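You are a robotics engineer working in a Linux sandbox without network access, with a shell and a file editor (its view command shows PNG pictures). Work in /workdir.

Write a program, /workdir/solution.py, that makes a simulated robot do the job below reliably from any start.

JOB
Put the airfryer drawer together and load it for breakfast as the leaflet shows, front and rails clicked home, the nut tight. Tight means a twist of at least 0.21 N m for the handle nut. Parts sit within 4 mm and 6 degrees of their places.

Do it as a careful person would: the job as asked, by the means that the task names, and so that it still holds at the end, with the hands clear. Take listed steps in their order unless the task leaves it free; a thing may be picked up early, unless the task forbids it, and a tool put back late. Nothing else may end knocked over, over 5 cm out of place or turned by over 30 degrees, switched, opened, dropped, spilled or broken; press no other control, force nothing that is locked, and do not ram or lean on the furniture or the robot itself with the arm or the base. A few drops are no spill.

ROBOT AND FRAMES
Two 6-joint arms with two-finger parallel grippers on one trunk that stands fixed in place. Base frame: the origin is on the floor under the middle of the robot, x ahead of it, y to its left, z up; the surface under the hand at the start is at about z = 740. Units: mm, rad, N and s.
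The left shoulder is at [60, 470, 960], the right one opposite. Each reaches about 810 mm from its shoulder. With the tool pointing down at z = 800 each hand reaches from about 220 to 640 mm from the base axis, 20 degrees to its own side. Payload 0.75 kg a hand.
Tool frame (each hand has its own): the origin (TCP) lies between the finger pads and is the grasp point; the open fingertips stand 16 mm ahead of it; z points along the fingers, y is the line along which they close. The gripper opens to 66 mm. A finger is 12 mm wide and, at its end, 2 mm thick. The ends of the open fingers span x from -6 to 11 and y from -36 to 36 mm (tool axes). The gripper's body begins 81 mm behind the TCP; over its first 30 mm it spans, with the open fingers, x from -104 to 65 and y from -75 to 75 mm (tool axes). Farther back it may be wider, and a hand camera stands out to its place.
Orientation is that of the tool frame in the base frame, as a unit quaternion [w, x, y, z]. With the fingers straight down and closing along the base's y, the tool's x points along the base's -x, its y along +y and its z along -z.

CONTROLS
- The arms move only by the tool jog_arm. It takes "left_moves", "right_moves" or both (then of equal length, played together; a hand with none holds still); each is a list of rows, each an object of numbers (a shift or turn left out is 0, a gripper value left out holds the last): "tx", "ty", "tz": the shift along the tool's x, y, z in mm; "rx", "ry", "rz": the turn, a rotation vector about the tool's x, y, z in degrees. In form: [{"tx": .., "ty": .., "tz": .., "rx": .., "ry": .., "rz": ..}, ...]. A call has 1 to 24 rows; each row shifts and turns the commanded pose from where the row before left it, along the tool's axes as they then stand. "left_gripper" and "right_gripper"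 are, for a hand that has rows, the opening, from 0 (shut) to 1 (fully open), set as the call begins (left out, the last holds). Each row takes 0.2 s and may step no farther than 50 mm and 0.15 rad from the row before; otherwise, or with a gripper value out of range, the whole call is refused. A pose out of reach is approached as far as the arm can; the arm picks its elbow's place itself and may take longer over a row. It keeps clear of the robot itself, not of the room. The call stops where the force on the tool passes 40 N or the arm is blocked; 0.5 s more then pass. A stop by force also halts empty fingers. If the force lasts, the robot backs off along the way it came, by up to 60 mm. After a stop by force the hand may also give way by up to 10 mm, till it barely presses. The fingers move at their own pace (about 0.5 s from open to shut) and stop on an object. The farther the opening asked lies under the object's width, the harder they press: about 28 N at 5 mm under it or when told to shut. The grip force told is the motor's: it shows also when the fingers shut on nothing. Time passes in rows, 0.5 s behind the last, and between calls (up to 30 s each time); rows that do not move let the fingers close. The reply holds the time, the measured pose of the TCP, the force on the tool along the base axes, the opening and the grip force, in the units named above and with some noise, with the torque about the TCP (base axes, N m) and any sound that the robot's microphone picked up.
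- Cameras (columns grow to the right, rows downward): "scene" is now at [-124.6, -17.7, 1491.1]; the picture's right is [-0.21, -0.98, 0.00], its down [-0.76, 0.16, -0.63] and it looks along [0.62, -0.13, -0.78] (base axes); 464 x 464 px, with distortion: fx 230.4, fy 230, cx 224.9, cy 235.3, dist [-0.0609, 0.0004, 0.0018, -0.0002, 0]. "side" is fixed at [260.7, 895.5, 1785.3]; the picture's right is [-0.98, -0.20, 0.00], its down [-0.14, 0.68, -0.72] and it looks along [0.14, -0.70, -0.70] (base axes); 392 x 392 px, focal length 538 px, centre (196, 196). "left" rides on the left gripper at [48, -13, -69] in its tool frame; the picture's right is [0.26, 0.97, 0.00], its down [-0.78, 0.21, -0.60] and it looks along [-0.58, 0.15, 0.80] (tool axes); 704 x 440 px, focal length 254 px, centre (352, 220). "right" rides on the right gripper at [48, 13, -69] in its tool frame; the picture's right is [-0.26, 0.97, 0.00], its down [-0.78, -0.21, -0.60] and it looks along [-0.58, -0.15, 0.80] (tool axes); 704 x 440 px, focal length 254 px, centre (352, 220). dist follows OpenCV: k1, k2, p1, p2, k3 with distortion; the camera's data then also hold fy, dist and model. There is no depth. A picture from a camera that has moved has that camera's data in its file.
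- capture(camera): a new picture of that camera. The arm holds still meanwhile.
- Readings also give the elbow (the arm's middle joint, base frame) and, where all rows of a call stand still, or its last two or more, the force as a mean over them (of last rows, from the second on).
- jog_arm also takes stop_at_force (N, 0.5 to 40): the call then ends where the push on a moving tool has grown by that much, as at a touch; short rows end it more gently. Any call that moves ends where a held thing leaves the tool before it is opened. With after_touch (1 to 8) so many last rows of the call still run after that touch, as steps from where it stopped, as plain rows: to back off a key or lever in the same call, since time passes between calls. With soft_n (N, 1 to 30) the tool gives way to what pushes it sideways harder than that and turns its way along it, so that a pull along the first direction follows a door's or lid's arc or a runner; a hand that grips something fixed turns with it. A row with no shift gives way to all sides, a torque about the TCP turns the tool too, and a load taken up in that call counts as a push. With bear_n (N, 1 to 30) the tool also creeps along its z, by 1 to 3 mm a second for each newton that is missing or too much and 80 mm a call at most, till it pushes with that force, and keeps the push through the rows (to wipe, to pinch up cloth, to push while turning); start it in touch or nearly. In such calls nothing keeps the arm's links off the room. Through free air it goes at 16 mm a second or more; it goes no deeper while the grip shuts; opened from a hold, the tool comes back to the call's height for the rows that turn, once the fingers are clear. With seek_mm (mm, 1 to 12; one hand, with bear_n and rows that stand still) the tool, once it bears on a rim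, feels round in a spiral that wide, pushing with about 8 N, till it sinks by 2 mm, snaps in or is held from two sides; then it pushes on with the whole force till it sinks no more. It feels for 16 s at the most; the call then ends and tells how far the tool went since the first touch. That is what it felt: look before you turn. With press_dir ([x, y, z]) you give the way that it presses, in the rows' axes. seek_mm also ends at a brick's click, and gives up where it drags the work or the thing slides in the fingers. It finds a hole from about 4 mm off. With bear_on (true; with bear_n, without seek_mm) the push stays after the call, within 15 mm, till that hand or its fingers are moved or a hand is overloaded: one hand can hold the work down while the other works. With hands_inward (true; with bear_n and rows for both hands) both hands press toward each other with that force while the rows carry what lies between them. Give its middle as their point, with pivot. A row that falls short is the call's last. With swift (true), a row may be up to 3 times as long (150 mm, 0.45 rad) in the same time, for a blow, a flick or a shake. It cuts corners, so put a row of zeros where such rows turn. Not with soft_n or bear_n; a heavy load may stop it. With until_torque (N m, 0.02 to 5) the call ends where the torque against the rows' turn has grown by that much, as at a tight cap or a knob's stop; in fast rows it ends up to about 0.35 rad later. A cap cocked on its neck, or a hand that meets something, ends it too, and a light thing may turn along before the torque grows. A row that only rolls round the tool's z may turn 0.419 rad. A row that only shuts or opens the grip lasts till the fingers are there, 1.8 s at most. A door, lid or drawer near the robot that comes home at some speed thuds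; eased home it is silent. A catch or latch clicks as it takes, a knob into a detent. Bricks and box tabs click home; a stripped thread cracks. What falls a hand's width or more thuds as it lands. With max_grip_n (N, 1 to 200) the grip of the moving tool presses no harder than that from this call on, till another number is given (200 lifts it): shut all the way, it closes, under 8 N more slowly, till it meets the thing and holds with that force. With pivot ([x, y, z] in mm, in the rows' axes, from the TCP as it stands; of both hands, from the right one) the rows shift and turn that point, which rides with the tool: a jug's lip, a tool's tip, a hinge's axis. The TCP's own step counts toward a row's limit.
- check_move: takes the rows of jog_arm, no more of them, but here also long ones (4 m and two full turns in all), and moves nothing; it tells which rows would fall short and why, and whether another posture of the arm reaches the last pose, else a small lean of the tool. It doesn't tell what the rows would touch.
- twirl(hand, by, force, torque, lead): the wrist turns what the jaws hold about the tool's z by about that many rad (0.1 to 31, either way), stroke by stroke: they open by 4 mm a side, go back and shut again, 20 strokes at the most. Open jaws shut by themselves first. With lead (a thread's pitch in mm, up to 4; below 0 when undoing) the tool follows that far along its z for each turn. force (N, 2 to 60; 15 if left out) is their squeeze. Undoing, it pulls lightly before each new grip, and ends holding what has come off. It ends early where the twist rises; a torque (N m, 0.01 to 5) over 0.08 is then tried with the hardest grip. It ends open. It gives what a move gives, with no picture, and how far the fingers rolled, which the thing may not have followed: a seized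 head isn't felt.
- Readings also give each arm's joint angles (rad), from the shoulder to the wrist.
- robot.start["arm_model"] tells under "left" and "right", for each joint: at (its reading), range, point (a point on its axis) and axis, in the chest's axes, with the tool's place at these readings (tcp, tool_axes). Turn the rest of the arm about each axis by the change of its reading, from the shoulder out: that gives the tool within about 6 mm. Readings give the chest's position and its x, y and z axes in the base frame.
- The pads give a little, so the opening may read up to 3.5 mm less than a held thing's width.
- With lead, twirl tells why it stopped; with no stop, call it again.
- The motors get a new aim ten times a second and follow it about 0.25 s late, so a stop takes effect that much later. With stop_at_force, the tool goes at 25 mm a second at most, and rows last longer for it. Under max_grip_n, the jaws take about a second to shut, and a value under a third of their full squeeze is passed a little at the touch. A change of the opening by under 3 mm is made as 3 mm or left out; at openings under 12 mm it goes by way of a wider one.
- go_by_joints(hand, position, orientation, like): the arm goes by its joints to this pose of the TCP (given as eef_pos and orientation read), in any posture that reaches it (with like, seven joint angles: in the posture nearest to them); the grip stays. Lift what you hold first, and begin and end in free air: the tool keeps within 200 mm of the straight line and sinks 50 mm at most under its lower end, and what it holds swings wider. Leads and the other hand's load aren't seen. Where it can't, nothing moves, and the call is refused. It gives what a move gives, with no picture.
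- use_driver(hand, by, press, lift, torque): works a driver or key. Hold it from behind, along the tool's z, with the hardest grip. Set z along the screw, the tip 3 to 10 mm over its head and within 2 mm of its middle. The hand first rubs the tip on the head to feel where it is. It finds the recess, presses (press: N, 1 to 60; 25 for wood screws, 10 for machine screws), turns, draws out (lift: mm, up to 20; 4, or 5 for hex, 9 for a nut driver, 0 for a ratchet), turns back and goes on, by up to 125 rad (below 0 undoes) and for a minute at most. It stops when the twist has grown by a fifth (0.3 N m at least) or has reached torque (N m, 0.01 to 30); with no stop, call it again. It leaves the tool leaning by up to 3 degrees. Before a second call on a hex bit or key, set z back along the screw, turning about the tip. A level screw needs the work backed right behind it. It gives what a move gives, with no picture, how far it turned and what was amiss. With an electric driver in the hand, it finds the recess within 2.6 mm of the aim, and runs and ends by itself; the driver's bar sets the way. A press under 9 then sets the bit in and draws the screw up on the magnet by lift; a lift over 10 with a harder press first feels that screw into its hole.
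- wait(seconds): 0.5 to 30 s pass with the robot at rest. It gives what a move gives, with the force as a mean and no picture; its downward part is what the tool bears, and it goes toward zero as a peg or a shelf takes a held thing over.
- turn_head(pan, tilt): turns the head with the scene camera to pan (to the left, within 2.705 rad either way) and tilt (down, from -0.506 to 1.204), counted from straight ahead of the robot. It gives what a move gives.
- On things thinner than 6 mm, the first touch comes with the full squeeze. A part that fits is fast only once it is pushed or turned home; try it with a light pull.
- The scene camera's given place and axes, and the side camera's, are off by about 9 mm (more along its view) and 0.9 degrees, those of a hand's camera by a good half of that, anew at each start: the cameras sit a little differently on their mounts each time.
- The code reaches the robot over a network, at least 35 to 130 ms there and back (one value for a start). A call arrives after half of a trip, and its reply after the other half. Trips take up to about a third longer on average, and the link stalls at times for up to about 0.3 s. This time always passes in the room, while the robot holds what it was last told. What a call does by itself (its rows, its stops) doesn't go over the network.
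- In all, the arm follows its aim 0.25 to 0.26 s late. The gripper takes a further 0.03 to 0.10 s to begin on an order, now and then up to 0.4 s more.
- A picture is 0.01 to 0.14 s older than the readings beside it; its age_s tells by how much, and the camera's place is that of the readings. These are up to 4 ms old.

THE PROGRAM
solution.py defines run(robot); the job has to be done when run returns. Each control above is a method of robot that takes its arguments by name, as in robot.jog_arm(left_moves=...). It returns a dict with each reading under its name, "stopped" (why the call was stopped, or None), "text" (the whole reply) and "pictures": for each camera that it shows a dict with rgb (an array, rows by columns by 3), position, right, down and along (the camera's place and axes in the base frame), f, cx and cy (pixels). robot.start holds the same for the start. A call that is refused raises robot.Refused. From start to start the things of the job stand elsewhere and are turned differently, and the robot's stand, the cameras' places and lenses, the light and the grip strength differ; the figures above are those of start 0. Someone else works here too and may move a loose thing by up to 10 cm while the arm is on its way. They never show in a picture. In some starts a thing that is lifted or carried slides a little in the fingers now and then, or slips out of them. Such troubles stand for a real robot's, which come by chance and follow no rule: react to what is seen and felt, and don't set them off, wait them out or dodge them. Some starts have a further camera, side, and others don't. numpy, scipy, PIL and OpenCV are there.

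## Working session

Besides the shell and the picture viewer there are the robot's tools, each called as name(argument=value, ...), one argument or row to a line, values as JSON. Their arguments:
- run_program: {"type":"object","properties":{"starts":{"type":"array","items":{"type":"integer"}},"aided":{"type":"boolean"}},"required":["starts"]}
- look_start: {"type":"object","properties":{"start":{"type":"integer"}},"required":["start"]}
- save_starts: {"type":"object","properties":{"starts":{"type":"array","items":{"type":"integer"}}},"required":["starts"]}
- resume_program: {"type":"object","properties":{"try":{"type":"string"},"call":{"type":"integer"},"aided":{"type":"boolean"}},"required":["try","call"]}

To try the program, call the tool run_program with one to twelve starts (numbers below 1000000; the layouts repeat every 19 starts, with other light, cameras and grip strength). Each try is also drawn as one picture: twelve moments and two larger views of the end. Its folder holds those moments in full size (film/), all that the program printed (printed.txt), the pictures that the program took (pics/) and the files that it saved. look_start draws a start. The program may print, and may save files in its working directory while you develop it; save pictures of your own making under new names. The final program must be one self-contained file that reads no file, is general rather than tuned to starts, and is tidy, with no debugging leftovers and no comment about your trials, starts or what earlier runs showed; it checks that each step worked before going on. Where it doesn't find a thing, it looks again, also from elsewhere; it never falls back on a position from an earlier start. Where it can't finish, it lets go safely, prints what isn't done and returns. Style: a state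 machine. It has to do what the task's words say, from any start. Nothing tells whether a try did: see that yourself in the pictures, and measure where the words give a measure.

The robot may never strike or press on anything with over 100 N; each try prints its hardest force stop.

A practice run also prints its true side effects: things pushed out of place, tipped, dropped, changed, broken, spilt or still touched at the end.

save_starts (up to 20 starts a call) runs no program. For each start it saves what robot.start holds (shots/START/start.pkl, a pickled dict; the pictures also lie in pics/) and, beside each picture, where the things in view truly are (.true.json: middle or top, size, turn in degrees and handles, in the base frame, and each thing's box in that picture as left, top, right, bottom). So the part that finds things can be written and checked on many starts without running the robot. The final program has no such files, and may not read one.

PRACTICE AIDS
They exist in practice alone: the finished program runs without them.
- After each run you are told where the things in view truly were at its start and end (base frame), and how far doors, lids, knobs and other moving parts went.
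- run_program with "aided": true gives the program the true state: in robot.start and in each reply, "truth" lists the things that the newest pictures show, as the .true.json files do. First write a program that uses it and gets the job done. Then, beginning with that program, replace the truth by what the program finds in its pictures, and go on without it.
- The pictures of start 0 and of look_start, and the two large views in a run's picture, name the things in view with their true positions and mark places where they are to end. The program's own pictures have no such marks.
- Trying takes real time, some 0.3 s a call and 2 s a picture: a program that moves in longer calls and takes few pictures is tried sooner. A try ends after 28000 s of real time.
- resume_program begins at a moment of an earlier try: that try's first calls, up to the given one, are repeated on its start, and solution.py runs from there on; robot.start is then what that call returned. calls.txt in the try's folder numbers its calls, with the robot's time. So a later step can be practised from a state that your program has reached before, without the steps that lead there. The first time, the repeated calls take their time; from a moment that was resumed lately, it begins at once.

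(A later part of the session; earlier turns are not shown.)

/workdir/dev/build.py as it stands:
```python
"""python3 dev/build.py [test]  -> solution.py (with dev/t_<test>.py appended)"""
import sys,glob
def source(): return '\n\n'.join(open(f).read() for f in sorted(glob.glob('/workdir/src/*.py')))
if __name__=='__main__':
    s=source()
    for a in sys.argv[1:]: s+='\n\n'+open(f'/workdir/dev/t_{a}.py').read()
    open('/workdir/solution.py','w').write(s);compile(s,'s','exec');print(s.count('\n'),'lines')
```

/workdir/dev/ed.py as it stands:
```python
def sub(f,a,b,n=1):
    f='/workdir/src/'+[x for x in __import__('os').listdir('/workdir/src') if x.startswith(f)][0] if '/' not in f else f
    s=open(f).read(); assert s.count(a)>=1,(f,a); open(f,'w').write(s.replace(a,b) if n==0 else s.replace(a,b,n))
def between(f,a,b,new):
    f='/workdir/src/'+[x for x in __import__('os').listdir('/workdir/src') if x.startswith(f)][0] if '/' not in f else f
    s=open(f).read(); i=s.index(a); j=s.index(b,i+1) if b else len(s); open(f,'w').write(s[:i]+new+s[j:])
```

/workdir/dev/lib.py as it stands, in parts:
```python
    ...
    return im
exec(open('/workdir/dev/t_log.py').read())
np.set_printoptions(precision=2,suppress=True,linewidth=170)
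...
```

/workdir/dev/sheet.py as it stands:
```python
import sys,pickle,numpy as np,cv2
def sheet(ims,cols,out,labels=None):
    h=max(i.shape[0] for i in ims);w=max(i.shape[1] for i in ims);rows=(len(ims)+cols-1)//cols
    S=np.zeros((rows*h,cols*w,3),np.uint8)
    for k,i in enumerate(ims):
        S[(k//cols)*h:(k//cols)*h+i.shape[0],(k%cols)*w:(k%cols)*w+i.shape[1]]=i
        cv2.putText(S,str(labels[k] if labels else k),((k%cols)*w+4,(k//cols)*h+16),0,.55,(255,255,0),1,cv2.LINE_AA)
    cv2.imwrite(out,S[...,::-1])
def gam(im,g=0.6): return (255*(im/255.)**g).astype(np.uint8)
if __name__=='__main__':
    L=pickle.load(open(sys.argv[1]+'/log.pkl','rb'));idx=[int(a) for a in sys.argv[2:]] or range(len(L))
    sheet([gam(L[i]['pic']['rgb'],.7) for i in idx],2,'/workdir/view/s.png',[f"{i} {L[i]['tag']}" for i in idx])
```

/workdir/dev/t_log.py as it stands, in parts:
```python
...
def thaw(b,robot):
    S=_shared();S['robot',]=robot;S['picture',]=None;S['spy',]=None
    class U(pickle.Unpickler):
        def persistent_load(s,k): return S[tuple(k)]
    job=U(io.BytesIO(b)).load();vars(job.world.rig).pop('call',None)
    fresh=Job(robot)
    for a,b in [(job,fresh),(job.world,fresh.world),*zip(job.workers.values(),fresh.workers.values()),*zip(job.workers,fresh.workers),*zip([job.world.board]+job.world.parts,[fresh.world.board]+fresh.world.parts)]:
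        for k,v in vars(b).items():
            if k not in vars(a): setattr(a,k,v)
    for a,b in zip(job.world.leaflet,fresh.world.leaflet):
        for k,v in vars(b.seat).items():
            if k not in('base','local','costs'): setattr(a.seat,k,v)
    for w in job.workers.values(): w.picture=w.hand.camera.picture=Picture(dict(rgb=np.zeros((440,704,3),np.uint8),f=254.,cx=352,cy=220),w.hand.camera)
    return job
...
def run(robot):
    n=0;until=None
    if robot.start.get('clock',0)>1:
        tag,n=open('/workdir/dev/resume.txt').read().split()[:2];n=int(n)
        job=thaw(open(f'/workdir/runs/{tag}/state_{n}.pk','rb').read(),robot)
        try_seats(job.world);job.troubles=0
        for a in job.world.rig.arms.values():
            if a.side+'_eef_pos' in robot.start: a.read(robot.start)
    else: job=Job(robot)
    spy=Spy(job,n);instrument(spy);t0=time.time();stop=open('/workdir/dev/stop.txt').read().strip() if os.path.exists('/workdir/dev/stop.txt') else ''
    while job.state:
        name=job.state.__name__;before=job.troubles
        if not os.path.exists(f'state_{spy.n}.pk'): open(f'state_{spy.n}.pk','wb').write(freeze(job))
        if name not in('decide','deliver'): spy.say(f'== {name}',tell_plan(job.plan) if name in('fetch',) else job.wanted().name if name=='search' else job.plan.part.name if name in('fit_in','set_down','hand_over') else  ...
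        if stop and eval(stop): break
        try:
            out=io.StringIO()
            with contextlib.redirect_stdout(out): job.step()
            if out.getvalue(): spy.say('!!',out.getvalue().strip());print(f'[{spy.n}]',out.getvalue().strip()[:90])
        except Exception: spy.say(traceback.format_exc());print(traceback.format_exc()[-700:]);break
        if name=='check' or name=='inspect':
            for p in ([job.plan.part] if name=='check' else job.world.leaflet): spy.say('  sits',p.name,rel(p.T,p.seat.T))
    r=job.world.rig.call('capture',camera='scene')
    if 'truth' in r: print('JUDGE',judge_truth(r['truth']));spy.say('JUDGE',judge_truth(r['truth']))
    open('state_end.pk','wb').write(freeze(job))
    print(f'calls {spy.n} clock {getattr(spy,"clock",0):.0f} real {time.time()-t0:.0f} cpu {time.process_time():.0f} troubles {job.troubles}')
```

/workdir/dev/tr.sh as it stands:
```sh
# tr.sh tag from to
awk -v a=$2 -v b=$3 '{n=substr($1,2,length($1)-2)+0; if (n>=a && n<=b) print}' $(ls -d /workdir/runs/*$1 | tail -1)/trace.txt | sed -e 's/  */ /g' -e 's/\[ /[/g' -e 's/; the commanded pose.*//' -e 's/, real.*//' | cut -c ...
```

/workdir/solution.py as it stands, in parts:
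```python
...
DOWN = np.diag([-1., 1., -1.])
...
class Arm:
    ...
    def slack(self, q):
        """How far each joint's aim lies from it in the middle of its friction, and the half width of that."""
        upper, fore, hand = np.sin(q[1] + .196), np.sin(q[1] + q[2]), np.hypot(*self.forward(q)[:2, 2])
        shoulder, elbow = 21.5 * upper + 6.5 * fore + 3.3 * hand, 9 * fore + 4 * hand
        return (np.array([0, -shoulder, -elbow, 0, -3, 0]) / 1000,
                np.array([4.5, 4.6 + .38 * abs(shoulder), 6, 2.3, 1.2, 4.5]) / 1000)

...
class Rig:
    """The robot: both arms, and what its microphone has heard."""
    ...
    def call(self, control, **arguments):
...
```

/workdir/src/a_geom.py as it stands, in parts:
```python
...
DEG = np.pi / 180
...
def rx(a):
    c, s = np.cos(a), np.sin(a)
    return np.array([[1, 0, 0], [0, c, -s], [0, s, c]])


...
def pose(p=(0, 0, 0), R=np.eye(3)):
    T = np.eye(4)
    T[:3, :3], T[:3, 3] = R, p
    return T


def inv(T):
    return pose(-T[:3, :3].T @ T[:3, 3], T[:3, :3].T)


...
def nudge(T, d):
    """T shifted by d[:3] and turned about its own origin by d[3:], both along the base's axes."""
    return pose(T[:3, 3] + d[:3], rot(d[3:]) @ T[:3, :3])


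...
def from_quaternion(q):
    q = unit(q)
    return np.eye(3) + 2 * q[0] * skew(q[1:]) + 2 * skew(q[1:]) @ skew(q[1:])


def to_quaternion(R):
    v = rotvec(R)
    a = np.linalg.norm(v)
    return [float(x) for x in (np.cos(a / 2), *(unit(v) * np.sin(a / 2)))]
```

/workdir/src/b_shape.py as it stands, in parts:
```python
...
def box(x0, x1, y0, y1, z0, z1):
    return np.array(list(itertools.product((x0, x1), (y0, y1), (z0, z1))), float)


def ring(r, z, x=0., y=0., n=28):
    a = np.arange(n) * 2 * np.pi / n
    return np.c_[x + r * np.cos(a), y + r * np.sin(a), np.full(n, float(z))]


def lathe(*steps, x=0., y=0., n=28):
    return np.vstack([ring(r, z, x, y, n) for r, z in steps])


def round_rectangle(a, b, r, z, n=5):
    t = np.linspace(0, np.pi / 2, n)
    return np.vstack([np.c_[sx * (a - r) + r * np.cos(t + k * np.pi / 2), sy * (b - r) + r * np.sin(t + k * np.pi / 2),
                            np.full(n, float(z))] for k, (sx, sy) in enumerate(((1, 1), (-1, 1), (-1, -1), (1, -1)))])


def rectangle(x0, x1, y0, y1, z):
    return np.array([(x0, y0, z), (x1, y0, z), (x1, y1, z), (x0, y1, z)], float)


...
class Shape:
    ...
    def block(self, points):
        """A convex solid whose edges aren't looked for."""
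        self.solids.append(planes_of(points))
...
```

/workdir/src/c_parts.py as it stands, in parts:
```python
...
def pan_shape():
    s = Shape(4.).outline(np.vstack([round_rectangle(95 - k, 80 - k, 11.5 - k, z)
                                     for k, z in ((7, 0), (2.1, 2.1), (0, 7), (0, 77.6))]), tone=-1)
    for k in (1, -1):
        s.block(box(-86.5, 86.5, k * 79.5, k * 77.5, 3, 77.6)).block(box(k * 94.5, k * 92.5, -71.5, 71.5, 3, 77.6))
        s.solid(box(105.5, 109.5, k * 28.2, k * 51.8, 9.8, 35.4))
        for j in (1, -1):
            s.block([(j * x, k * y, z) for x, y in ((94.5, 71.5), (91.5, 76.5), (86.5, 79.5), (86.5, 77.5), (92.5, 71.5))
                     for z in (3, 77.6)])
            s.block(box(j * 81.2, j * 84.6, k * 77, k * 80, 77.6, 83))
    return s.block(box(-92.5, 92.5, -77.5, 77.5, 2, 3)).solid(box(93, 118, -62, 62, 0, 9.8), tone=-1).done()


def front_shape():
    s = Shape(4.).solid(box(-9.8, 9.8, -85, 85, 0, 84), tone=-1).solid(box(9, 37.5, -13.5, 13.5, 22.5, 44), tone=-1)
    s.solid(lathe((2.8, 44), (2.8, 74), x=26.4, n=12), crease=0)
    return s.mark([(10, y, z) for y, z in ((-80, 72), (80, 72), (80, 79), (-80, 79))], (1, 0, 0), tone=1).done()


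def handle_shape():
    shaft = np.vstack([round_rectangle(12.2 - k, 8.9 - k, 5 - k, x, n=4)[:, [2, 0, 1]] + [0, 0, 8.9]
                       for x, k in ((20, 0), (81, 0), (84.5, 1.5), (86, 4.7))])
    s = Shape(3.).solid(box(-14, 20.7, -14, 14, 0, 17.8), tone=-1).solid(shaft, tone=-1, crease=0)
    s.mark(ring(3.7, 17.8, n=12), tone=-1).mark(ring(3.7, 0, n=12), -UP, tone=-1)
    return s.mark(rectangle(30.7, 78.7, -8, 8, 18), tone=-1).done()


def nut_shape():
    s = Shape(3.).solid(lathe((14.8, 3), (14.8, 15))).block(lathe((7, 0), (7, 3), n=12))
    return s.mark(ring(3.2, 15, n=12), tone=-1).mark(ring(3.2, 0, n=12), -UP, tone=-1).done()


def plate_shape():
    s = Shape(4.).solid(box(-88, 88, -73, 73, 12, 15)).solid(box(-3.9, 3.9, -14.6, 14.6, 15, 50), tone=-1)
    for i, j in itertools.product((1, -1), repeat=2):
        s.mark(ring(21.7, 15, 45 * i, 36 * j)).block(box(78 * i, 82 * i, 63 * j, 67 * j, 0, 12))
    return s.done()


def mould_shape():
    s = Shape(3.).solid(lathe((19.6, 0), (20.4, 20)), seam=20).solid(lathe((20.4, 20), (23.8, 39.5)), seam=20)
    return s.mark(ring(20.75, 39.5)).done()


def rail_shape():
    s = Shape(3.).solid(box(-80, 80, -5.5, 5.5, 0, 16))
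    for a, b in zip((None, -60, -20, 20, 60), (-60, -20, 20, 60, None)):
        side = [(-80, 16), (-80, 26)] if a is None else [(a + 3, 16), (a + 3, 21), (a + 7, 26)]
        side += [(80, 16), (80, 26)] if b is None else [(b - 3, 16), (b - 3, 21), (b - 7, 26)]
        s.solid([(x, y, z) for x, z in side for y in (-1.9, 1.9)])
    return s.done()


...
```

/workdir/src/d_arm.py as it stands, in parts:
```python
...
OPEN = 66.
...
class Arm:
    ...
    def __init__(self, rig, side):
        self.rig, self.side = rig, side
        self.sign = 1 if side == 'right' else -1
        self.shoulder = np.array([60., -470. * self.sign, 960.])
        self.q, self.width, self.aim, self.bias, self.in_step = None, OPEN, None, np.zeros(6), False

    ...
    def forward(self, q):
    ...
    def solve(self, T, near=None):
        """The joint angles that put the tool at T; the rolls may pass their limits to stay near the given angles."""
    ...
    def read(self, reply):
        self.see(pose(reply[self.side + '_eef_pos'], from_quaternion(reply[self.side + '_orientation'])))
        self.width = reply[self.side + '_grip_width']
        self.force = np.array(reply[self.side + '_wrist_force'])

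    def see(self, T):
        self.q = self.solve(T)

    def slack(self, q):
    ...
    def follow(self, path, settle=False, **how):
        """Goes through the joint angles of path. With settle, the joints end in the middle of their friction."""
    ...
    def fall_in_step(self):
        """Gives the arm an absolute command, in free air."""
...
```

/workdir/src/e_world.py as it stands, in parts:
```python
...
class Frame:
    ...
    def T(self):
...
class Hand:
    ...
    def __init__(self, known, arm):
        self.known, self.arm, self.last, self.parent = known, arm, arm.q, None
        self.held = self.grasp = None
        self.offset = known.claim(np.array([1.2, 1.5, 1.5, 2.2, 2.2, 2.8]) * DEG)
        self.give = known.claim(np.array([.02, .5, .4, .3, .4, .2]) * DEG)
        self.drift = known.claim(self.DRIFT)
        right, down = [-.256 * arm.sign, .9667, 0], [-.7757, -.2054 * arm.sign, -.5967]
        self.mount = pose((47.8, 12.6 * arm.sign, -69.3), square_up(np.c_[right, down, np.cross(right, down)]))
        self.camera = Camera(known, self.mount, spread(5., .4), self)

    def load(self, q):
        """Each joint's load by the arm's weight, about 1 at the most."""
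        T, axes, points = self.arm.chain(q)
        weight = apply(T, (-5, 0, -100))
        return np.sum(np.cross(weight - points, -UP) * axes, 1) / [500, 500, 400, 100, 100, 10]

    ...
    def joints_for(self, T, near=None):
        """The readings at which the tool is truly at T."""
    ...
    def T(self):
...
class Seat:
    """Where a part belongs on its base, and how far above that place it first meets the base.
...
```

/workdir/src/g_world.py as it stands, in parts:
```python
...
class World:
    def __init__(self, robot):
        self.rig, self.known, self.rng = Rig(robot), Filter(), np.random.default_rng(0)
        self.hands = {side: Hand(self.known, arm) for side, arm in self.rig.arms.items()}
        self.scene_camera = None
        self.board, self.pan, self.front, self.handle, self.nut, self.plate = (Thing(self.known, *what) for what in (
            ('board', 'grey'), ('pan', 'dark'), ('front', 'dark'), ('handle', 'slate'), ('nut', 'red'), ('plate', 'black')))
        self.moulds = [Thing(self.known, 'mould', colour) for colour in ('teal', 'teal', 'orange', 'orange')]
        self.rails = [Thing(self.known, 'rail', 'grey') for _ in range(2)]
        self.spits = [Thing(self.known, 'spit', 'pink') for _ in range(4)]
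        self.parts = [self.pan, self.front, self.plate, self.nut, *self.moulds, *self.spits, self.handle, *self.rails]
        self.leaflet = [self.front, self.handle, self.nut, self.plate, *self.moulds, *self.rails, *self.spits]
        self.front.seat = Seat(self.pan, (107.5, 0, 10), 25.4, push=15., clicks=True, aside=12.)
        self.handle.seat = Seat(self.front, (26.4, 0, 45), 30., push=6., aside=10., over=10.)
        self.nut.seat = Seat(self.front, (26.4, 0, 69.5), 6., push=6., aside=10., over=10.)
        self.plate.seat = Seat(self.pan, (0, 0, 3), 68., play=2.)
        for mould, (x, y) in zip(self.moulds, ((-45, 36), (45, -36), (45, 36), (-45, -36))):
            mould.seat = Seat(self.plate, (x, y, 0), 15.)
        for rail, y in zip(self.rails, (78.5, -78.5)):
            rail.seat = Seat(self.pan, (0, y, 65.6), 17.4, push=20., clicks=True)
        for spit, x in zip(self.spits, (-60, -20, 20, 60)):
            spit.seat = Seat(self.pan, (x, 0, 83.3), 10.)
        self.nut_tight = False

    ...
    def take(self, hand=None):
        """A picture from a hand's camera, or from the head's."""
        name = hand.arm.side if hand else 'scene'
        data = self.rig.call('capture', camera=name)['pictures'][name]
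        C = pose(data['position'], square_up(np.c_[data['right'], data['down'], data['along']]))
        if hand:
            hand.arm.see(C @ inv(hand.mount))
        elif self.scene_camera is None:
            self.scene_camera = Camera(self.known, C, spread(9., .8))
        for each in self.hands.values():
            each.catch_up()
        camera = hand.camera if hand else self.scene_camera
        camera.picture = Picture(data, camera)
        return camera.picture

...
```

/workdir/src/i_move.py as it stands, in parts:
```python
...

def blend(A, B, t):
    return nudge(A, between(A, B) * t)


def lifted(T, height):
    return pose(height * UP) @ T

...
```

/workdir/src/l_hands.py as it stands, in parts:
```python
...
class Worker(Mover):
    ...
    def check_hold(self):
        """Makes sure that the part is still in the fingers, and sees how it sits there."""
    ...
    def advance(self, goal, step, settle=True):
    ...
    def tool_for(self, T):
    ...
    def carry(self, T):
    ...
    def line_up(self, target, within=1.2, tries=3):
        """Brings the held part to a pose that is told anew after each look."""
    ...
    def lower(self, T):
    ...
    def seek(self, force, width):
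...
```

```bash
cd /workdir/dev; export OMP_NUM_THREADS=1 OPENBLAS_NUM_THREADS=1; cat ed.py; cat > /tmp/e1.py <<'E'
from ed import *
sub('c_',"lathe((14.8, 3), (14.8, 15))).block(lathe((7, 0), (7, 3), n=12))","lathe((14.95, 4.3), (14.95, 14.8))).block(lathe((7, 0), (7, 4.3), n=12))")
sub('c_',"ring(3.2, 15, n=12)","ring(3.25, 14.8, n=12)")
sub('c_',"((7, 0), (2.1, 2.1), (0, 7), (0, 77.6))","((5.5, 0), (1.6, 1.6), (0, 5.5), (0, 77.7))")
sub('c_',"round_rectangle(95 - k, 80 - k, 11.5 - k, z)","round_rectangle(94.9 - k, 79.9 - k, 11.5 - k, z)")
sub('c_',"round_rectangle(12.2 - k, 8.9 - k, 5 - k, x, n=4)","round_rectangle(12.3 - k, 8.9 - k, 4.8 - k, x, n=4)")
sub('c_',"((20, 0), (81, 0), (84.5, 1.5), (86, 4.7))","((19.6, 0), (80.6, 0), (84, 1.5), (85.4, 4.5))")
sub('c_',"box(-14, 20.7, -14, 14, 0, 17.8)","box(-14.5, 20.3, -13.9, 13.9, 0, 17.6)")
sub('c_',"ring(3.7, 17.8, n=12)","ring(3.7, 17.6, n=12)")
sub('c_',"rectangle(30.7, 78.7, -8, 8, 18)","rectangle(30.4, 78.35, -7.95, 7.95, 17.9)")
sub('c_',"box(-9.8, 9.8, -85, 85, 0, 84)","box(-9.8, 9.7, -84.95, 84.95, -.3, 83.9)")
sub('c_',"lathe((2.8, 44), (2.8, 74), x=26.4, n=12)","lathe((2.7, 44), (2.7, 74.3), x=26.4, n=12)")
sub('c_',"box(-3.9, 3.9, -14.6, 14.6, 15, 50)","box(-4.1, 4.1, -14.3, 14.3, 15, 49.8)")
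sub('c_',"box(-88, 88, -73, 73, 12, 15)","box(-88.05, 88.05, -73.1, 73.1, 12, 15)")
sub('c_',"ring(21.7, 15, 45 * i, 36 * j)","ring(21.5, 15, 45 * i, 36.1 * j)")
sub('c_',"lathe((19.6, 0), (20.4, 20))","lathe((19.7, 0), (20.45, 20))")
sub('c_',"lathe((20.4, 20), (23.8, 39.5))","lathe((20.45, 20), (23.9, 39.4))")
sub('c_',"ring(20.75, 39.5)","ring(21., 39.5)")
sub('c_',"box(-80, 80, -5.5, 5.5, 0, 16)","box(-80, 80, -5.3, 5.3, 0, 16)")
sub('g_',"Seat(self.pan, (0, 0, 3), 68., play=2.)","Seat(self.pan, (0, 0, 3.6), 68., play=2.)")
sub('g_',"""        if hand:
            hand.arm.see(C @ inv(hand.mount))
""","""        if hand:
            hand.see(C)
""")
sub('e_',"""    def load(self, q):""","""    def see(self, C):
        \"\"\"Takes the arm's present place from its camera's, whose offset from the tool's reading it learns meanwhile.\"\"\"
        if self.arm.fresh:
            self.sightings += 1
            self.mount = blend(self.mount, inv(self.arm.forward(self.arm.q)) @ C, 1 / min(self.sightings, 30))
        self.arm.q, self.arm.fresh = self.arm.solve(C @ inv(self.mount)), False

    def load(self, q):""")
sub('e_',"self.held = self.grasp = None\n        self.offset","self.held, self.grasp, self.sightings = None, None, 0\n        self.offset")
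sub('d_',"""        self.see(pose(reply[self.side + '_eef_pos'], from_quaternion(reply[self.side + '_orientation'])))
        self.width = reply[self.side + '_grip_width']
        self.force = np.array(reply[self.side + '_wrist_force'])

    def see(self, T):
        self.q = self.solve(T)
""","""        self.q = self.solve(pose(reply[self.side + '_eef_pos'], from_quaternion(reply[self.side + '_orientation'])))
        self.width, self.fresh = reply[self.side + '_grip_width'], True
""")
sub('d_',"        self.q, self.width, self.aim, self.bias, self.in_step = None, OPEN, None, np.zeros(6), False","        self.q, self.width, self.fresh = None, OPEN, False\n        self.aim, self.bias, self.in_step = None, np.zeros(6), False")
sub('i_',"""def blend(A, B, t):
    return nudge(A, between(A, B) * t)


""","")
s=open('/workdir/src/a_geom.py').read().rstrip('\n')+'''


def blend(A, B, t):
    return nudge(A, between(A, B) * t)
''';open('/workdir/src/a_geom.py','w').write(s)
s=open('t_log.py').read()
s=s.replace("        if stop and eval(stop): break\n","""        if stop and eval(stop): break
        if os.path.exists('/workdir/dev/exp.py'):
            G=dict(globals());exec(open('/workdir/dev/exp.py').read(),G)
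            if G['when'](job,name,spy):
                try: G['experiment'](job,spy)
                except Exception: print(traceback.format_exc()[-700:])
                break
""")
s=s.replace("(job.world,fresh.world),","(job.world,fresh.world),*zip(job.world.rig.arms.values(),fresh.world.rig.arms.values()),")
open('t_log.py','w').write(s)
E
PYTHONPATH=.:$PYTHONPATH python3 /tmp/e1.py; grep -n "\.force\|\.see(" ../src/*.py; sh tr.sh 028_start201 240 250 | grep ==; sed -n 15,100p ../src/a_geom.py | grep def
```

```text
def sub(f,a,b,n=1):
    f='/workdir/src/'+[x for x in __import__('os').listdir('/workdir/src') if x.startswith(f)][0] if '/' not in f else f
    s=open(f).read(); assert s.count(a)>=1,(f,a); open(f,'w').write(s.replace(a,b) if n==0 else s.replace(a,b,n))
def between(f,a,b,new):
    f='/workdir/src/'+[x for x in __import__('os').listdir('/workdir/src') if x.startswith(f)][0] if '/' not in f else f
    s=open(f).read(); i=s.index(a); j=s.index(b,i+1) if b else len(s); open(f,'w').write(s[:i]+new+s[j:])
../src/g_world.py:72:            hand.see(C)
[242] == check (497 s
[244] == fetch nut cost 0.4 right tilt -10 at [0. 0. 10.] final (497 s
def rot(v):
def rotvec(R):
def rx(a):
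def ry(a):
def rz(a):
def pose(p=(0, 0, 0), R=np.eye(3)):
def inv(T):
def apply(T, points):
def nudge(T, d):
def between(A, B):
def skew(v):
def unit(v):
def wrap(a, period=2 * np.pi):
def yaw_of(T):
def square_up(M):
def from_quaternion(q):
def to_quaternion(R):
```

```bash
cd /workdir/dev; cat > exp.py <<'E'
def when(job,name,spy): return name=='fit_in'
def experiment(job,spy):
    w=job.world;m=job.holder;part=m.hand.held;seat=part.seat;arm=m.arm;rng=np.random.default_rng(1)
    over=lambda:(inv(seat.T)@part.T)[:3,3]
    m.carry(seat.T@seat.waiting)
    def spiral(r,n,turns): 
        t=np.sqrt(np.arange(1,n+1)/n);a=t*turns*2*np.pi;return np.c_[r*t*np.cos(a),r*t*np.sin(a),0*t]
    def A(off): m.lower(lifted(seat.T,seat.entry)@pose(off));m.seek(6.,6.)
    def A2(off): m.lower(lifted(seat.T,seat.entry)@pose(off));m.seek(3.,6.)
    def B(off):
        m.lower(lifted(seat.T,2)@pose(off));b=arm.bias.copy();z0=over()[2];tried.append(round(z0,1))
        for r in(3,4):
            if over()[2]<3.2: break
            path=[arm.q]
            for p in spiral(r,24,3): path.append(m.hand.joints_for(m.tool_for(lifted(seat.T,1)@pose(off+p)),path[-1]))
            arm.follow(path[1:]);arm.bias=b.copy();tried.append(round(over()[2],1))
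    for k in range(8):
      a=rng.uniform(0,6.28);off=np.r_[np.cos(a),np.sin(a),0]*(0 if k<3 else 1.5)
      for f in(A,A2,B):
        if not arm.in_step: m.advance(lifted(m.hand.T,14),5.);arm.fall_in_step()
        m.line_up(lambda:lifted(seat.T,seat.entry+5)@pose(off),1.2,2);p0=seat.T[:3,3];o0=over();t=spy.clock;tried=[]
        f(off);t=spy.clock-t;m.check_hold()
        tr=[x['centre'][2] for x in spy.last.get('truth',[]) if x['name']==TN[part.name]]
        print(k,f.__name__,o0,'>',over(),'true z',tr,f'{t:.0f}s',tried,'seat moved',np.linalg.norm(seat.T[:3,3]-p0).round(1),flush=True)
        m.advance(lifted(m.hand.T,12),4.)
E
echo "028_start201 244" > resume.txt; python3 build.py log
```

```text
2655 lines
```

resume_program(
  try="028_start201",
  call=244,
  aided=true,
)

```text
start 201: the program ran to its end; ended at 1210 s after 295 calls; force stops 0; side effects: fry nut is still touched; picture: runs/032_start201/film.png
truly, at the start (base frame, mm): fryer pan middle [579.0, -33.0, 789.0], turned 72.0 degrees; drawer handle middle [410.0, -162.0, 757.0], turned -77.0 degrees; crisper plate middle [605.0, 207.0, 769.0], turned -7.0 degrees; teal egg mould middle [315.0, 184.0, 766.0], turned -6.0 degrees; orange egg mould middle [313.0, 411.0, 765.0], turned -103.0 degrees; orange egg mould middle [491.0, 523.0, 760.0], turned -116.0 degrees; teal egg mould middle [439.0, 396.0, 768.0], turned -94.0 degrees; sausage spit middle [486.0, -305.0, 763.0], turned -90.0 degrees; sausage spit middle [486.0, -345.0, 763.0], turned -90.0 degrees; sausage spit middle [486.0, -385.0, 763.0], turned -90.0 degrees; sausage spit middle [486.0, -425.0, 763.0], turned -90.0 degrees; drawer front middle [550.0, -204.0, 790.0], turned -90.0 degrees;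 handle nut middle [358.0, -180.0, 755.0], turned -90.0 degrees; notched rail middle [433.0, 11.0, 753.0], turned 97.0 degrees; notched rail middle [363.0, 0.0, 761.0], turned -90.0 degrees; white kitchen board middle [490.0, -20.0, 755.0], turned -90.0 degrees
truly, at the end (base frame, mm): fryer pan middle [407.0, 27.0, 789.0], turned -169.0 degrees; drawer handle middle [253.0, -1.0, 810.0], turned -171.0 degrees; crisper plate middle [606.0, 207.0, 769.0], turned -7.0 degrees; teal egg mould middle [314.0, 185.0, 765.0], turned -7.0 degrees; orange egg mould middle [312.0, 412.0, 765.0], turned -101.0 degrees; orange egg mould middle [491.0, 523.0, 760.0], turned -116.0 degrees; teal egg mould middle [440.0, 397.0, 768.0], turned -94.0 degrees; sausage spit middle [486.0, -304.0, 763.0], turned -90.0 degrees; sausage spit middle [486.0, -344.0, 763.0], turned -90.0 degrees; sausage spit middle [486.0, -384.0, 763.0], turned -90.0 degrees; sausage spit middle [486.0, -424.0, 763.0], turned -90.0 degrees; drawer front middle [299.0, 6.0, 800.0], turned -169.0 degrees; handle nut middle [287.0, 2.0, 844.0], turned -158.0 degrees; notched rail middle [431.0, -246.0, 761.0], turned 0.0 degrees; notched rail middle [351.0, -393.0, 761.0], turned -87.0 degrees; white kitchen board middle [491.0, -19.0, 755.0], turned -90.0 degrees
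0 A [ 0.4 -0.8 10.8] > [-0.4 -0.2  0.1] true z [834.0] 19s [] seat moved 0.0
0 A2 [ 2.3 -0.8  9.7] > [0.  0.1 0.4] true z [834.0] 20s [] seat moved 0.0
0 B [-2.5 -2.  24.7] > [ 1.9 -3.7  6.9] true z [841.0] 15s [np.float64(6.8), np.float64(6.8), np.float64(6.7)] seat moved 0.0
1 A [ 0.6 -0.6 10.1] > [ 0.5 -0.1  0.5] true z [834.0] 20s [] seat moved 0.0
1 A2 [0.9 0.1 0.9] > [1.1 0.8 1.4] true z [835.0] 22s [] seat moved 0.0
1 B [ 1.1 -1.  10.4] > [ 1.  -0.4  0.1] true z [835.0] 8s [np.float64(3.2), np.float64(0.6)] seat moved 0.0
2 A [ 0.1  0.2 10.7] > [ 1.  -0.2  0.2] true z [835.0] 9s [] seat moved 0.0
2 A2 [-0.3  3.2  8.2] > [ 0.8 -0.5  0.9] true z [835.0] 11s [] seat moved 0.0
2 B [ 0.6 -1.4 10.8] > [1.1 0.3 1. ] true z [835.0] 8s [np.float64(3.3), np.float64(1.1)] seat moved 0.0
3 A [ 1.5 -1.2 11.1] > [1.  0.1 0.7] true z [835.0] 7s [] seat moved 0.0
3 A2 [ 0.9  0.6 11. ] > [ 0.7 -0.2  0.7] true z [835.0] 8s [] seat moved 0.0
3 B [ 1.4  0.3 11.6] > [1.8 0.8 1.1] true z [835.0] 9s [np.float64(4.6), np.float64(1.4)] seat moved 0.0
4 A [-0.6  1.1 10.3] > [-0.1 -0.2  0.3] true z [835.0] 20s [] seat moved 0.0
4 A2 [ 2.   1.4 11.7] > [ 1.3 -0.3  0.8] true z [835.0] 12s [] seat moved 0.0
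4 B [-0.4  1.3 11.6] > [-0.4 -4.   6.9] true z [841.0] 14s [np.float64(6.4), np.float64(6.3), np.float64(6.4)] seat moved 0.0
5 A [-0.6  0.4 10.5] > [1.5 0.8 0.2] true z [835.0] 14s [] seat moved 0.0
5 A2 [-0.8  0.4 11.5] > [2.2 8.3 6.3] true z [840.0] 19s [] seat moved 0.0
5 B [-2.6 -0.6 11.4] > [-0.2 -4.   7.3] true z [841.0] 14s [np.float64(10.6), np.float64(7.1), np.float64(6.6)] seat moved 0.0
6 A [ 0.5 -0.8 10.5] > [0.9 0.4 1.6] true z [835.0] 20s [] seat moved 0.0
6 A2 [ 2.9 -2.5 10.5] > [ 0.7 -0.5  0.9] true z [835.0] 19s [] seat moved 0.0
6 B [ 0.1 -1.1 11.3] > [ 1.4 -4.4  6.7] true z [841.0] 14s [np.float64(7.1), np.float64(7.0), np.float64(6.9)] seat moved 0.0
7 A [-0.8  0.8 10.9] > [3.  4.6 6.6] true z [836.0] 20s [] seat moved 0.0
7 A2 [ 0.3  3.4 11.2] > [ 0.9 -1.3  1.1] true z [835.0] 18s [] seat moved 0.0
7 B [-0.3  1.4 10.8] > [1.6 0.6 1.2] true z [835.0] 14s [np.float64(6.7), np.float64(6.9), np.float64(1.5)] seat moved 0.0
JUDGE 14/14 seen, worst 467.4 handle[-2 -2 -2]y-2t5 plate[-218 -139   -8]y-18t3 mould[  28 -137   -6]y0t19 mould[  76 -360   -6]y0t18 mould[-121 -435  -12]y0t0
calls 539 clock 1210 real 535 cpu 86 troubles 0
```

```bash
cd /workdir/dev; cat > t_stair.py <<'E'
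import pickle
def run(robot):
    rig=Rig(robot);out=[]
    a=rig.arms['left'];a.follow(list(np.linspace(a.q,a.solve(pose((450,430,1100),DOWN)),12)[1:]))
    a=rig.arms['right']
    for P,tilt in(((324,30,1000),8),((380,-120,950),0)):
        q=a.solve(pose(P,rx(tilt*DEG)@DOWN));a.follow(list(np.linspace(a.q,q,12)[1:]),settle=True);a.fall_in_step();mid=a.aim.copy()
        amp=np.array([12,26,16,9,9,12])/1000
        for u in [*np.linspace(0,1,7),None,None,*np.linspace(1,-1,15),None,None,*np.linspace(-1,1,15),None,0,None]:
            if u is None: r=rig.call('wait',seconds=3.)
            else:
                a.aim=mid+u*amp;T=a.forward(a.aim)
                r=rig.call('go_by_joints',hand='right',position=T[:3,3].tolist(),orientation=to_quaternion(T[:3,:3]),like=np.insert(a.aim,2,0).tolist())
            out.append((P,u,a.aim-mid,a.q-mid+a.slack(q)[0],np.delete(r['right_joint angles'],2)-mid+a.slack(q)[0],a.slack(q)[1],r['right_wrist_force'],r['clock']))
    pickle.dump(out,open('stair.pk','wb'))
E
cat ../src/*.py t_stair.py > ../solution.py; sh tr.sh 032_start201 278 292 150; sed -n '/^def to_quat/,/^$/p' ../src/a_geom.py
```

```text
[282] look r board:0.25/27 pan:0.80/36 front:0.78/47 nut:0.81/36 handle:0.81/61 seat [5.8 -6.8 12.9] rot[-1.6 0.4 -0.8] grip [1.3 -0. 3.9] rot[-0.4 -0
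[286] look r board:0.24/30 pan:0.79/36 front:0.78/47 nut:0.81/35 handle:0.77/53 seat [2.3 -0.8 9.7] rot[-0.4 -0.6 0.1] grip [1.4 -0. 4. ] rot[-0.3 -0.
[288] seek [[-4.2, -2.2, -1.5]]
[289] look r pan:0.79/37 front:0.76/54 nut:0.81/37 handle:0.74/55 seat [0. 0.1 0.4] rot[0.2 -0.7 -2.8] grip [1.7 -0.2 5.3] rot[-1.7 -1.8 0. ] w27.5
def to_quaternion(R):
    v = rotvec(R)
    a = np.linalg.norm(v)
    return [float(x) for x in (np.cos(a / 2), *(unit(v) * np.sin(a / 2)))]
```

run_program(
  starts=[203],
  aided=true,
)

```text
start 203: the program ran to its end; ended at 111 s after 93 calls; force stops 0; side effects: none; picture: runs/033_start203/film.png
truly, at the start (base frame, mm): fryer pan middle [600.0, -137.0, 789.0], turned 168.0 degrees; drawer handle middle [415.0, -280.0, 757.0], turned -90.0 degrees; crisper plate middle [630.0, 116.0, 769.0], turned -106.0 degrees; teal egg mould middle [336.0, 220.0, 768.0], turned 70.0 degrees; orange egg mould middle [408.0, 70.0, 768.0], turned 82.0 degrees; orange egg mould middle [407.0, 349.0, 764.0], turned -180.0 degrees; teal egg mould middle [483.0, 289.0, 768.0], turned -96.0 degrees; sausage spit middle [486.0, -405.0, 763.0], turned -90.0 degrees; sausage spit middle [486.0, -445.0, 763.0], turned -90.0 degrees; sausage spit middle [486.0, -485.0, 763.0], turned -90.0 degrees; sausage spit middle [486.0, -525.0, 763.0], turned -90.0 degrees; drawer front middle [550.0, -304.0, 790.0], turned -90.0 degrees; handle nut middle [366.0, -261.0, 755.0], turned 171.0 degrees; notched rail middle [415.0, -100.0, 761.0], turned -90.0 degrees; notched rail middle [363.0, -100.0, 761.0], turned -90.0 degrees; white kitchen board middle [490.0, -120.0, 755.0], turned -90.0 degrees
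truly, at the end (base frame, mm): fryer pan middle [600.0, -137.0, 789.0], turned 168.0 degrees; drawer handle middle [415.0, -280.0, 757.0], turned -90.0 degrees; crisper plate middle [630.0, 116.0, 769.0], turned -106.0 degrees; teal egg mould middle [336.0, 220.0, 768.0], turned 70.0 degrees; orange egg mould middle [408.0, 70.0, 768.0], turned 82.0 degrees; orange egg mould middle [407.0, 349.0, 764.0], turned -180.0 degrees; teal egg mould middle [483.0, 289.0, 768.0], turned -96.0 degrees; sausage spit middle [486.0, -405.0, 763.0], turned -90.0 degrees; sausage spit middle [486.0, -445.0, 763.0], turned -90.0 degrees; sausage spit middle [486.0, -485.0, 763.0], turned -90.0 degrees; sausage spit middle [486.0, -525.0, 763.0], turned -90.0 degrees; drawer front middle [550.0, -304.0, 790.0], turned -90.0 degrees; handle nut middle [366.0, -261.0, 755.0], turned 171.0 degrees; notched rail middle [415.0, -100.0, 761.0], turned -90.0 degrees; notched rail middle [363.0, -100.0, 761.0], turned -90.0 degrees; white kitchen board middle [490.0, -120.0, 755.0], turned -90.0 degrees
```

```bash
cd /workdir/dev; export OMP_NUM_THREADS=1 OPENBLAS_NUM_THREADS=1; cat > /tmp/s8.py <<'E'
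from lib import *
A=pickle.load(open(sorted(glob.glob('/workdir/runs/*/stair.pk'))[-1],'rb'))
for P in (324,380):
  D=[d for d in A if d[0][0]==P];dev=np.array([(d[3]+d[4])/2-d[2] for d in D])*1e3
  for j in range(6): print(P,'j',j,' '.join(f'{v:.0f}' for v in dev[:,j]))
  print('F',' '.join(f'{d[6][1]:.0f}' for d in D),np.diff([d[7] for d in D])[:5])
E
PYTHONPATH=.:$PYTHONPATH python3 /tmp/s8.py
```

```text
324 j 0 1 -2 -3 -2 -4 -4 -3 -3 -2 -2 -1 1 3 4 4 2 4 3 4 5 4 3 4 6 5 4 4 2 1 -1 -3 -4 -4 -5 -4 -4 -4 -6 -4 -6 -5 -4 4 3
324 j 1 -0 -5 -9 -11 -15 -15 -21 -17 -16 -16 -6 -4 2 4 8 11 11 15 15 20 14 16 20 12 11 10 9 4 -0 -4 -7 -12 -16 -9 -12 -16 -17 -19 -16 -15 -8 -6 21 19
324 j 2 1 -1 1 -2 -4 -2 7 5 7 6 -7 -3 -6 2 -6 1 5 3 5 -2 -3 0 -9 -6 -3 -2 -1 5 1 4 -2 6 5 -1 3 5 5 3 6 3 -5 -8 -5 -8
324 j 3 -2 -3 -1 -3 -2 -3 -4 -4 -5 -5 -3 2 -2 1 2 4 -1 3 2 2 3 3 2 -2 -2 -2 -2 1 -1 -3 -4 2 -2 -2 -2 -1 -3 -0 -2 0 -0 -0 3 3
324 j 4 -4 -4 1 1 -2 -5 -10 -8 -9 -9 8 4 6 -5 2 -5 -5 -1 -1 7 3 3 9 -4 -5 -5 -5 -8 3 -3 2 -8 -6 5 -3 -10 -5 -6 -5 -5 8 9 9 9
324 j 5 -0 -2 -4 -4 -6 -6 -7 -8 -8 -7 -4 -3 -1 -0 2 2 4 5 6 8 9 2 4 5 5 4 4 3 0 -2 -2 -4 -4 -5 -6 -6 -6 -6 -6 -8 -7 -6 2 2
F 9 5 -11 -17 -1 -5 3 -7 -7 -7 -20 -16 -12 14 14 23 15 11 6 0 14 8 6 23 22 19 18 6 -8 -10 -9 -4 -4 -20 -11 6 -6 -2 -12 -14 -19 -17 1 3 [0.7 0.8 0.7 0.8 0.8]
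380 j 0 0 -2 -4 -4 -6 -4 -6 -4 -3 -3 -2 0 2 4 3 4 5 6 5 6 3 4 4 3 3 2 2 0 -2 -3 -5 -2 -4 -6 -5 -5 -5 -3 -3 -5 -4 -4 7 5
380 j 1 0 -4 -9 -9 -10 -9 -12 -12 -11 -11 -7 -4 0 5 8 11 12 14 15 16 12 15 15 15 14 13 12 8 4 1 -3 -7 -11 -13 -15 -10 -12 -10 -13 -12 -14 -12 14 12
380 j 2 -1 -3 -2 -6 -7 -7 -4 -2 -2 -2 -1 3 4 5 5 8 9 9 8 6 7 2 3 6 2 3 2 0 -2 -4 -4 -4 -6 -4 -3 -5 -4 -5 -6 -3 -1 0 10 6
380 j 3 1 1 -0 -0 -0 -2 1 0 -0 1 0 -0 1 2 4 -1 -0 -1 -0 -1 3 2 4 5 4 3 3 2 -0 -1 -3 -3 -3 0 0 -1 1 -1 -2 -1 -3 -2 -2 -1
380 j 4 1 1 -8 1 -1 1 -4 -5 -4 -4 -1 -2 1 -0 2 -2 -2 -1 -0 3 -0 4 4 1 2 2 1 -7 -2 3 -5 -5 -1 -4 -6 -1 -4 0 -4 -4 -7 -7 -1 0
380 j 5 -2 -5 -7 -8 -10 -10 -8 -6 -5 -6 -4 -3 -0 2 2 6 6 7 8 9 -1 1 2 4 3 3 3 1 -2 -2 -4 -4 -4 -7 -8 -10 -6 -6 -6 -7 -9 -8 4 3
F -0 -3 3 -3 -2 -2 1 -3 -3 -3 -3 1 -4 -2 -2 1 3 1 -0 0 4 -1 3 4 2 3 3 10 4 0 5 3 -3 -1 1 -2 -1 -2 1 -4 2 2 -0 2 [0.8 0.7 0.8 0.7 0.8]
```

```bash
cd /workdir/dev; sh tr.sh 032_start201 244 310 220 | sed -e 's/board:[0-9./]* //; s/pan:[0-9./]* //; s/handle:[0-9./]* //'
```

```text
[244] == fetch nut cost 0.4 right tilt -10 at [0. 0. 10.] final (0 s
[250] look r nut:0.84/27 rail:0.80/101 
[252] look r nut:0.83/39 rail:0.82/81 
[258] closed 27.2 [0.4 0. 0.5] rot[0. 0. 0.]
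[260] look r nut:0.82/33 rail:0.81/70 grip [1.3 -0. 1. ] rot[-0.6 -1.3 0. ] w27.2
[260] == fit_in nut (534 s
[263] look r front:0.78/49 nut:0.83/32 seat [14.6 -0.7 22.5] rot[-0.4 0.6 -0.4] grip [1. -0. 1.6] rot[-0.3 -1. 0. ] w27.2
[269] look r front:0.78/59 nut:0.83/33 seat [1.2 -0.5 10.8] rot[-0.2 0. 0.1] grip [1.1 -0.1 1.5] rot[-0.2 -1.1 0.1] w27.2
[272] look r front:0.77/60 nut:0.82/33 seat [0.4 -0.8 10.8] rot[-0.1 -0.3 -0.2] grip [1.1 -0.1 1.6] rot[-0.3 -1.4 0.1] w27.2
[274] seek [[-4.6, 1.8, -3.1]]
[275] look r front:0.75/57 nut:0.81/34 seat [-0.4 -0.2 0.1] rot[0.2 0.6 -2.7] grip [1.7 -0.3 4. ] rot[-1.9 -1.2 0.2] w27.5
[282] look r front:0.78/47 nut:0.81/36 seat [5.8 -6.8 12.9] rot[-1.6 0.4 -0.8] grip [1.3 -0. 3.9] rot[-0.4 -0.5 0. ] w27.2
[286] look r front:0.78/47 nut:0.81/35 seat [2.3 -0.8 9.7] rot[-0.4 -0.6 0.1] grip [1.4 -0. 4. ] rot[-0.3 -0.9 -0.1] w27.2
[288] seek [[-4.2, -2.2, -1.5]]
[289] look r front:0.76/54 nut:0.81/37 seat [0. 0.1 0.4] rot[0.2 -0.7 -2.8] grip [1.7 -0.2 5.3] rot[-1.7 -1.8 0. ] w27.5
[296] look r front:0.81/53 nut:0.81/37 seat [0.4 0.1 0.8] rot[0.9 -0.5 -1.1] grip [1.8 -0.3 5.1] rot[-2.5 -4.7 0.4] w27.5
[300] look r front:0.81/83 nut:0.82/36 seat [-2.5 -2. 24.7] rot[0. -5. 0.1] grip [2.3 -0.3 4.9] rot[-2.8 -7.5 0.6] w27.5
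[304] look r front:0.80/52 nut:0.82/37 seat [1.9 -3.7 6.9] rot[-1.4 0.2 0.5] grip [2.2 -0.3 5.1] rot[-2.1 -7.5 1. ] w27.5
[307] look r front:0.81/63 nut:0.81/37 seat [0.6 1.2 11.4] rot[-0.3 -0.2 0.1] grip [2.1 -0.3 5.2] rot[-1.6 -7.7 1.3] w27.5
[310] look r front:0.81/59 nut:0.81/37 seat [0.6 -0.6 10.1] rot[-0.2 -0.4 0.2] grip [2.1 -0.3 5.3] rot[-1.6 -7.8 1.6] w27.5
```

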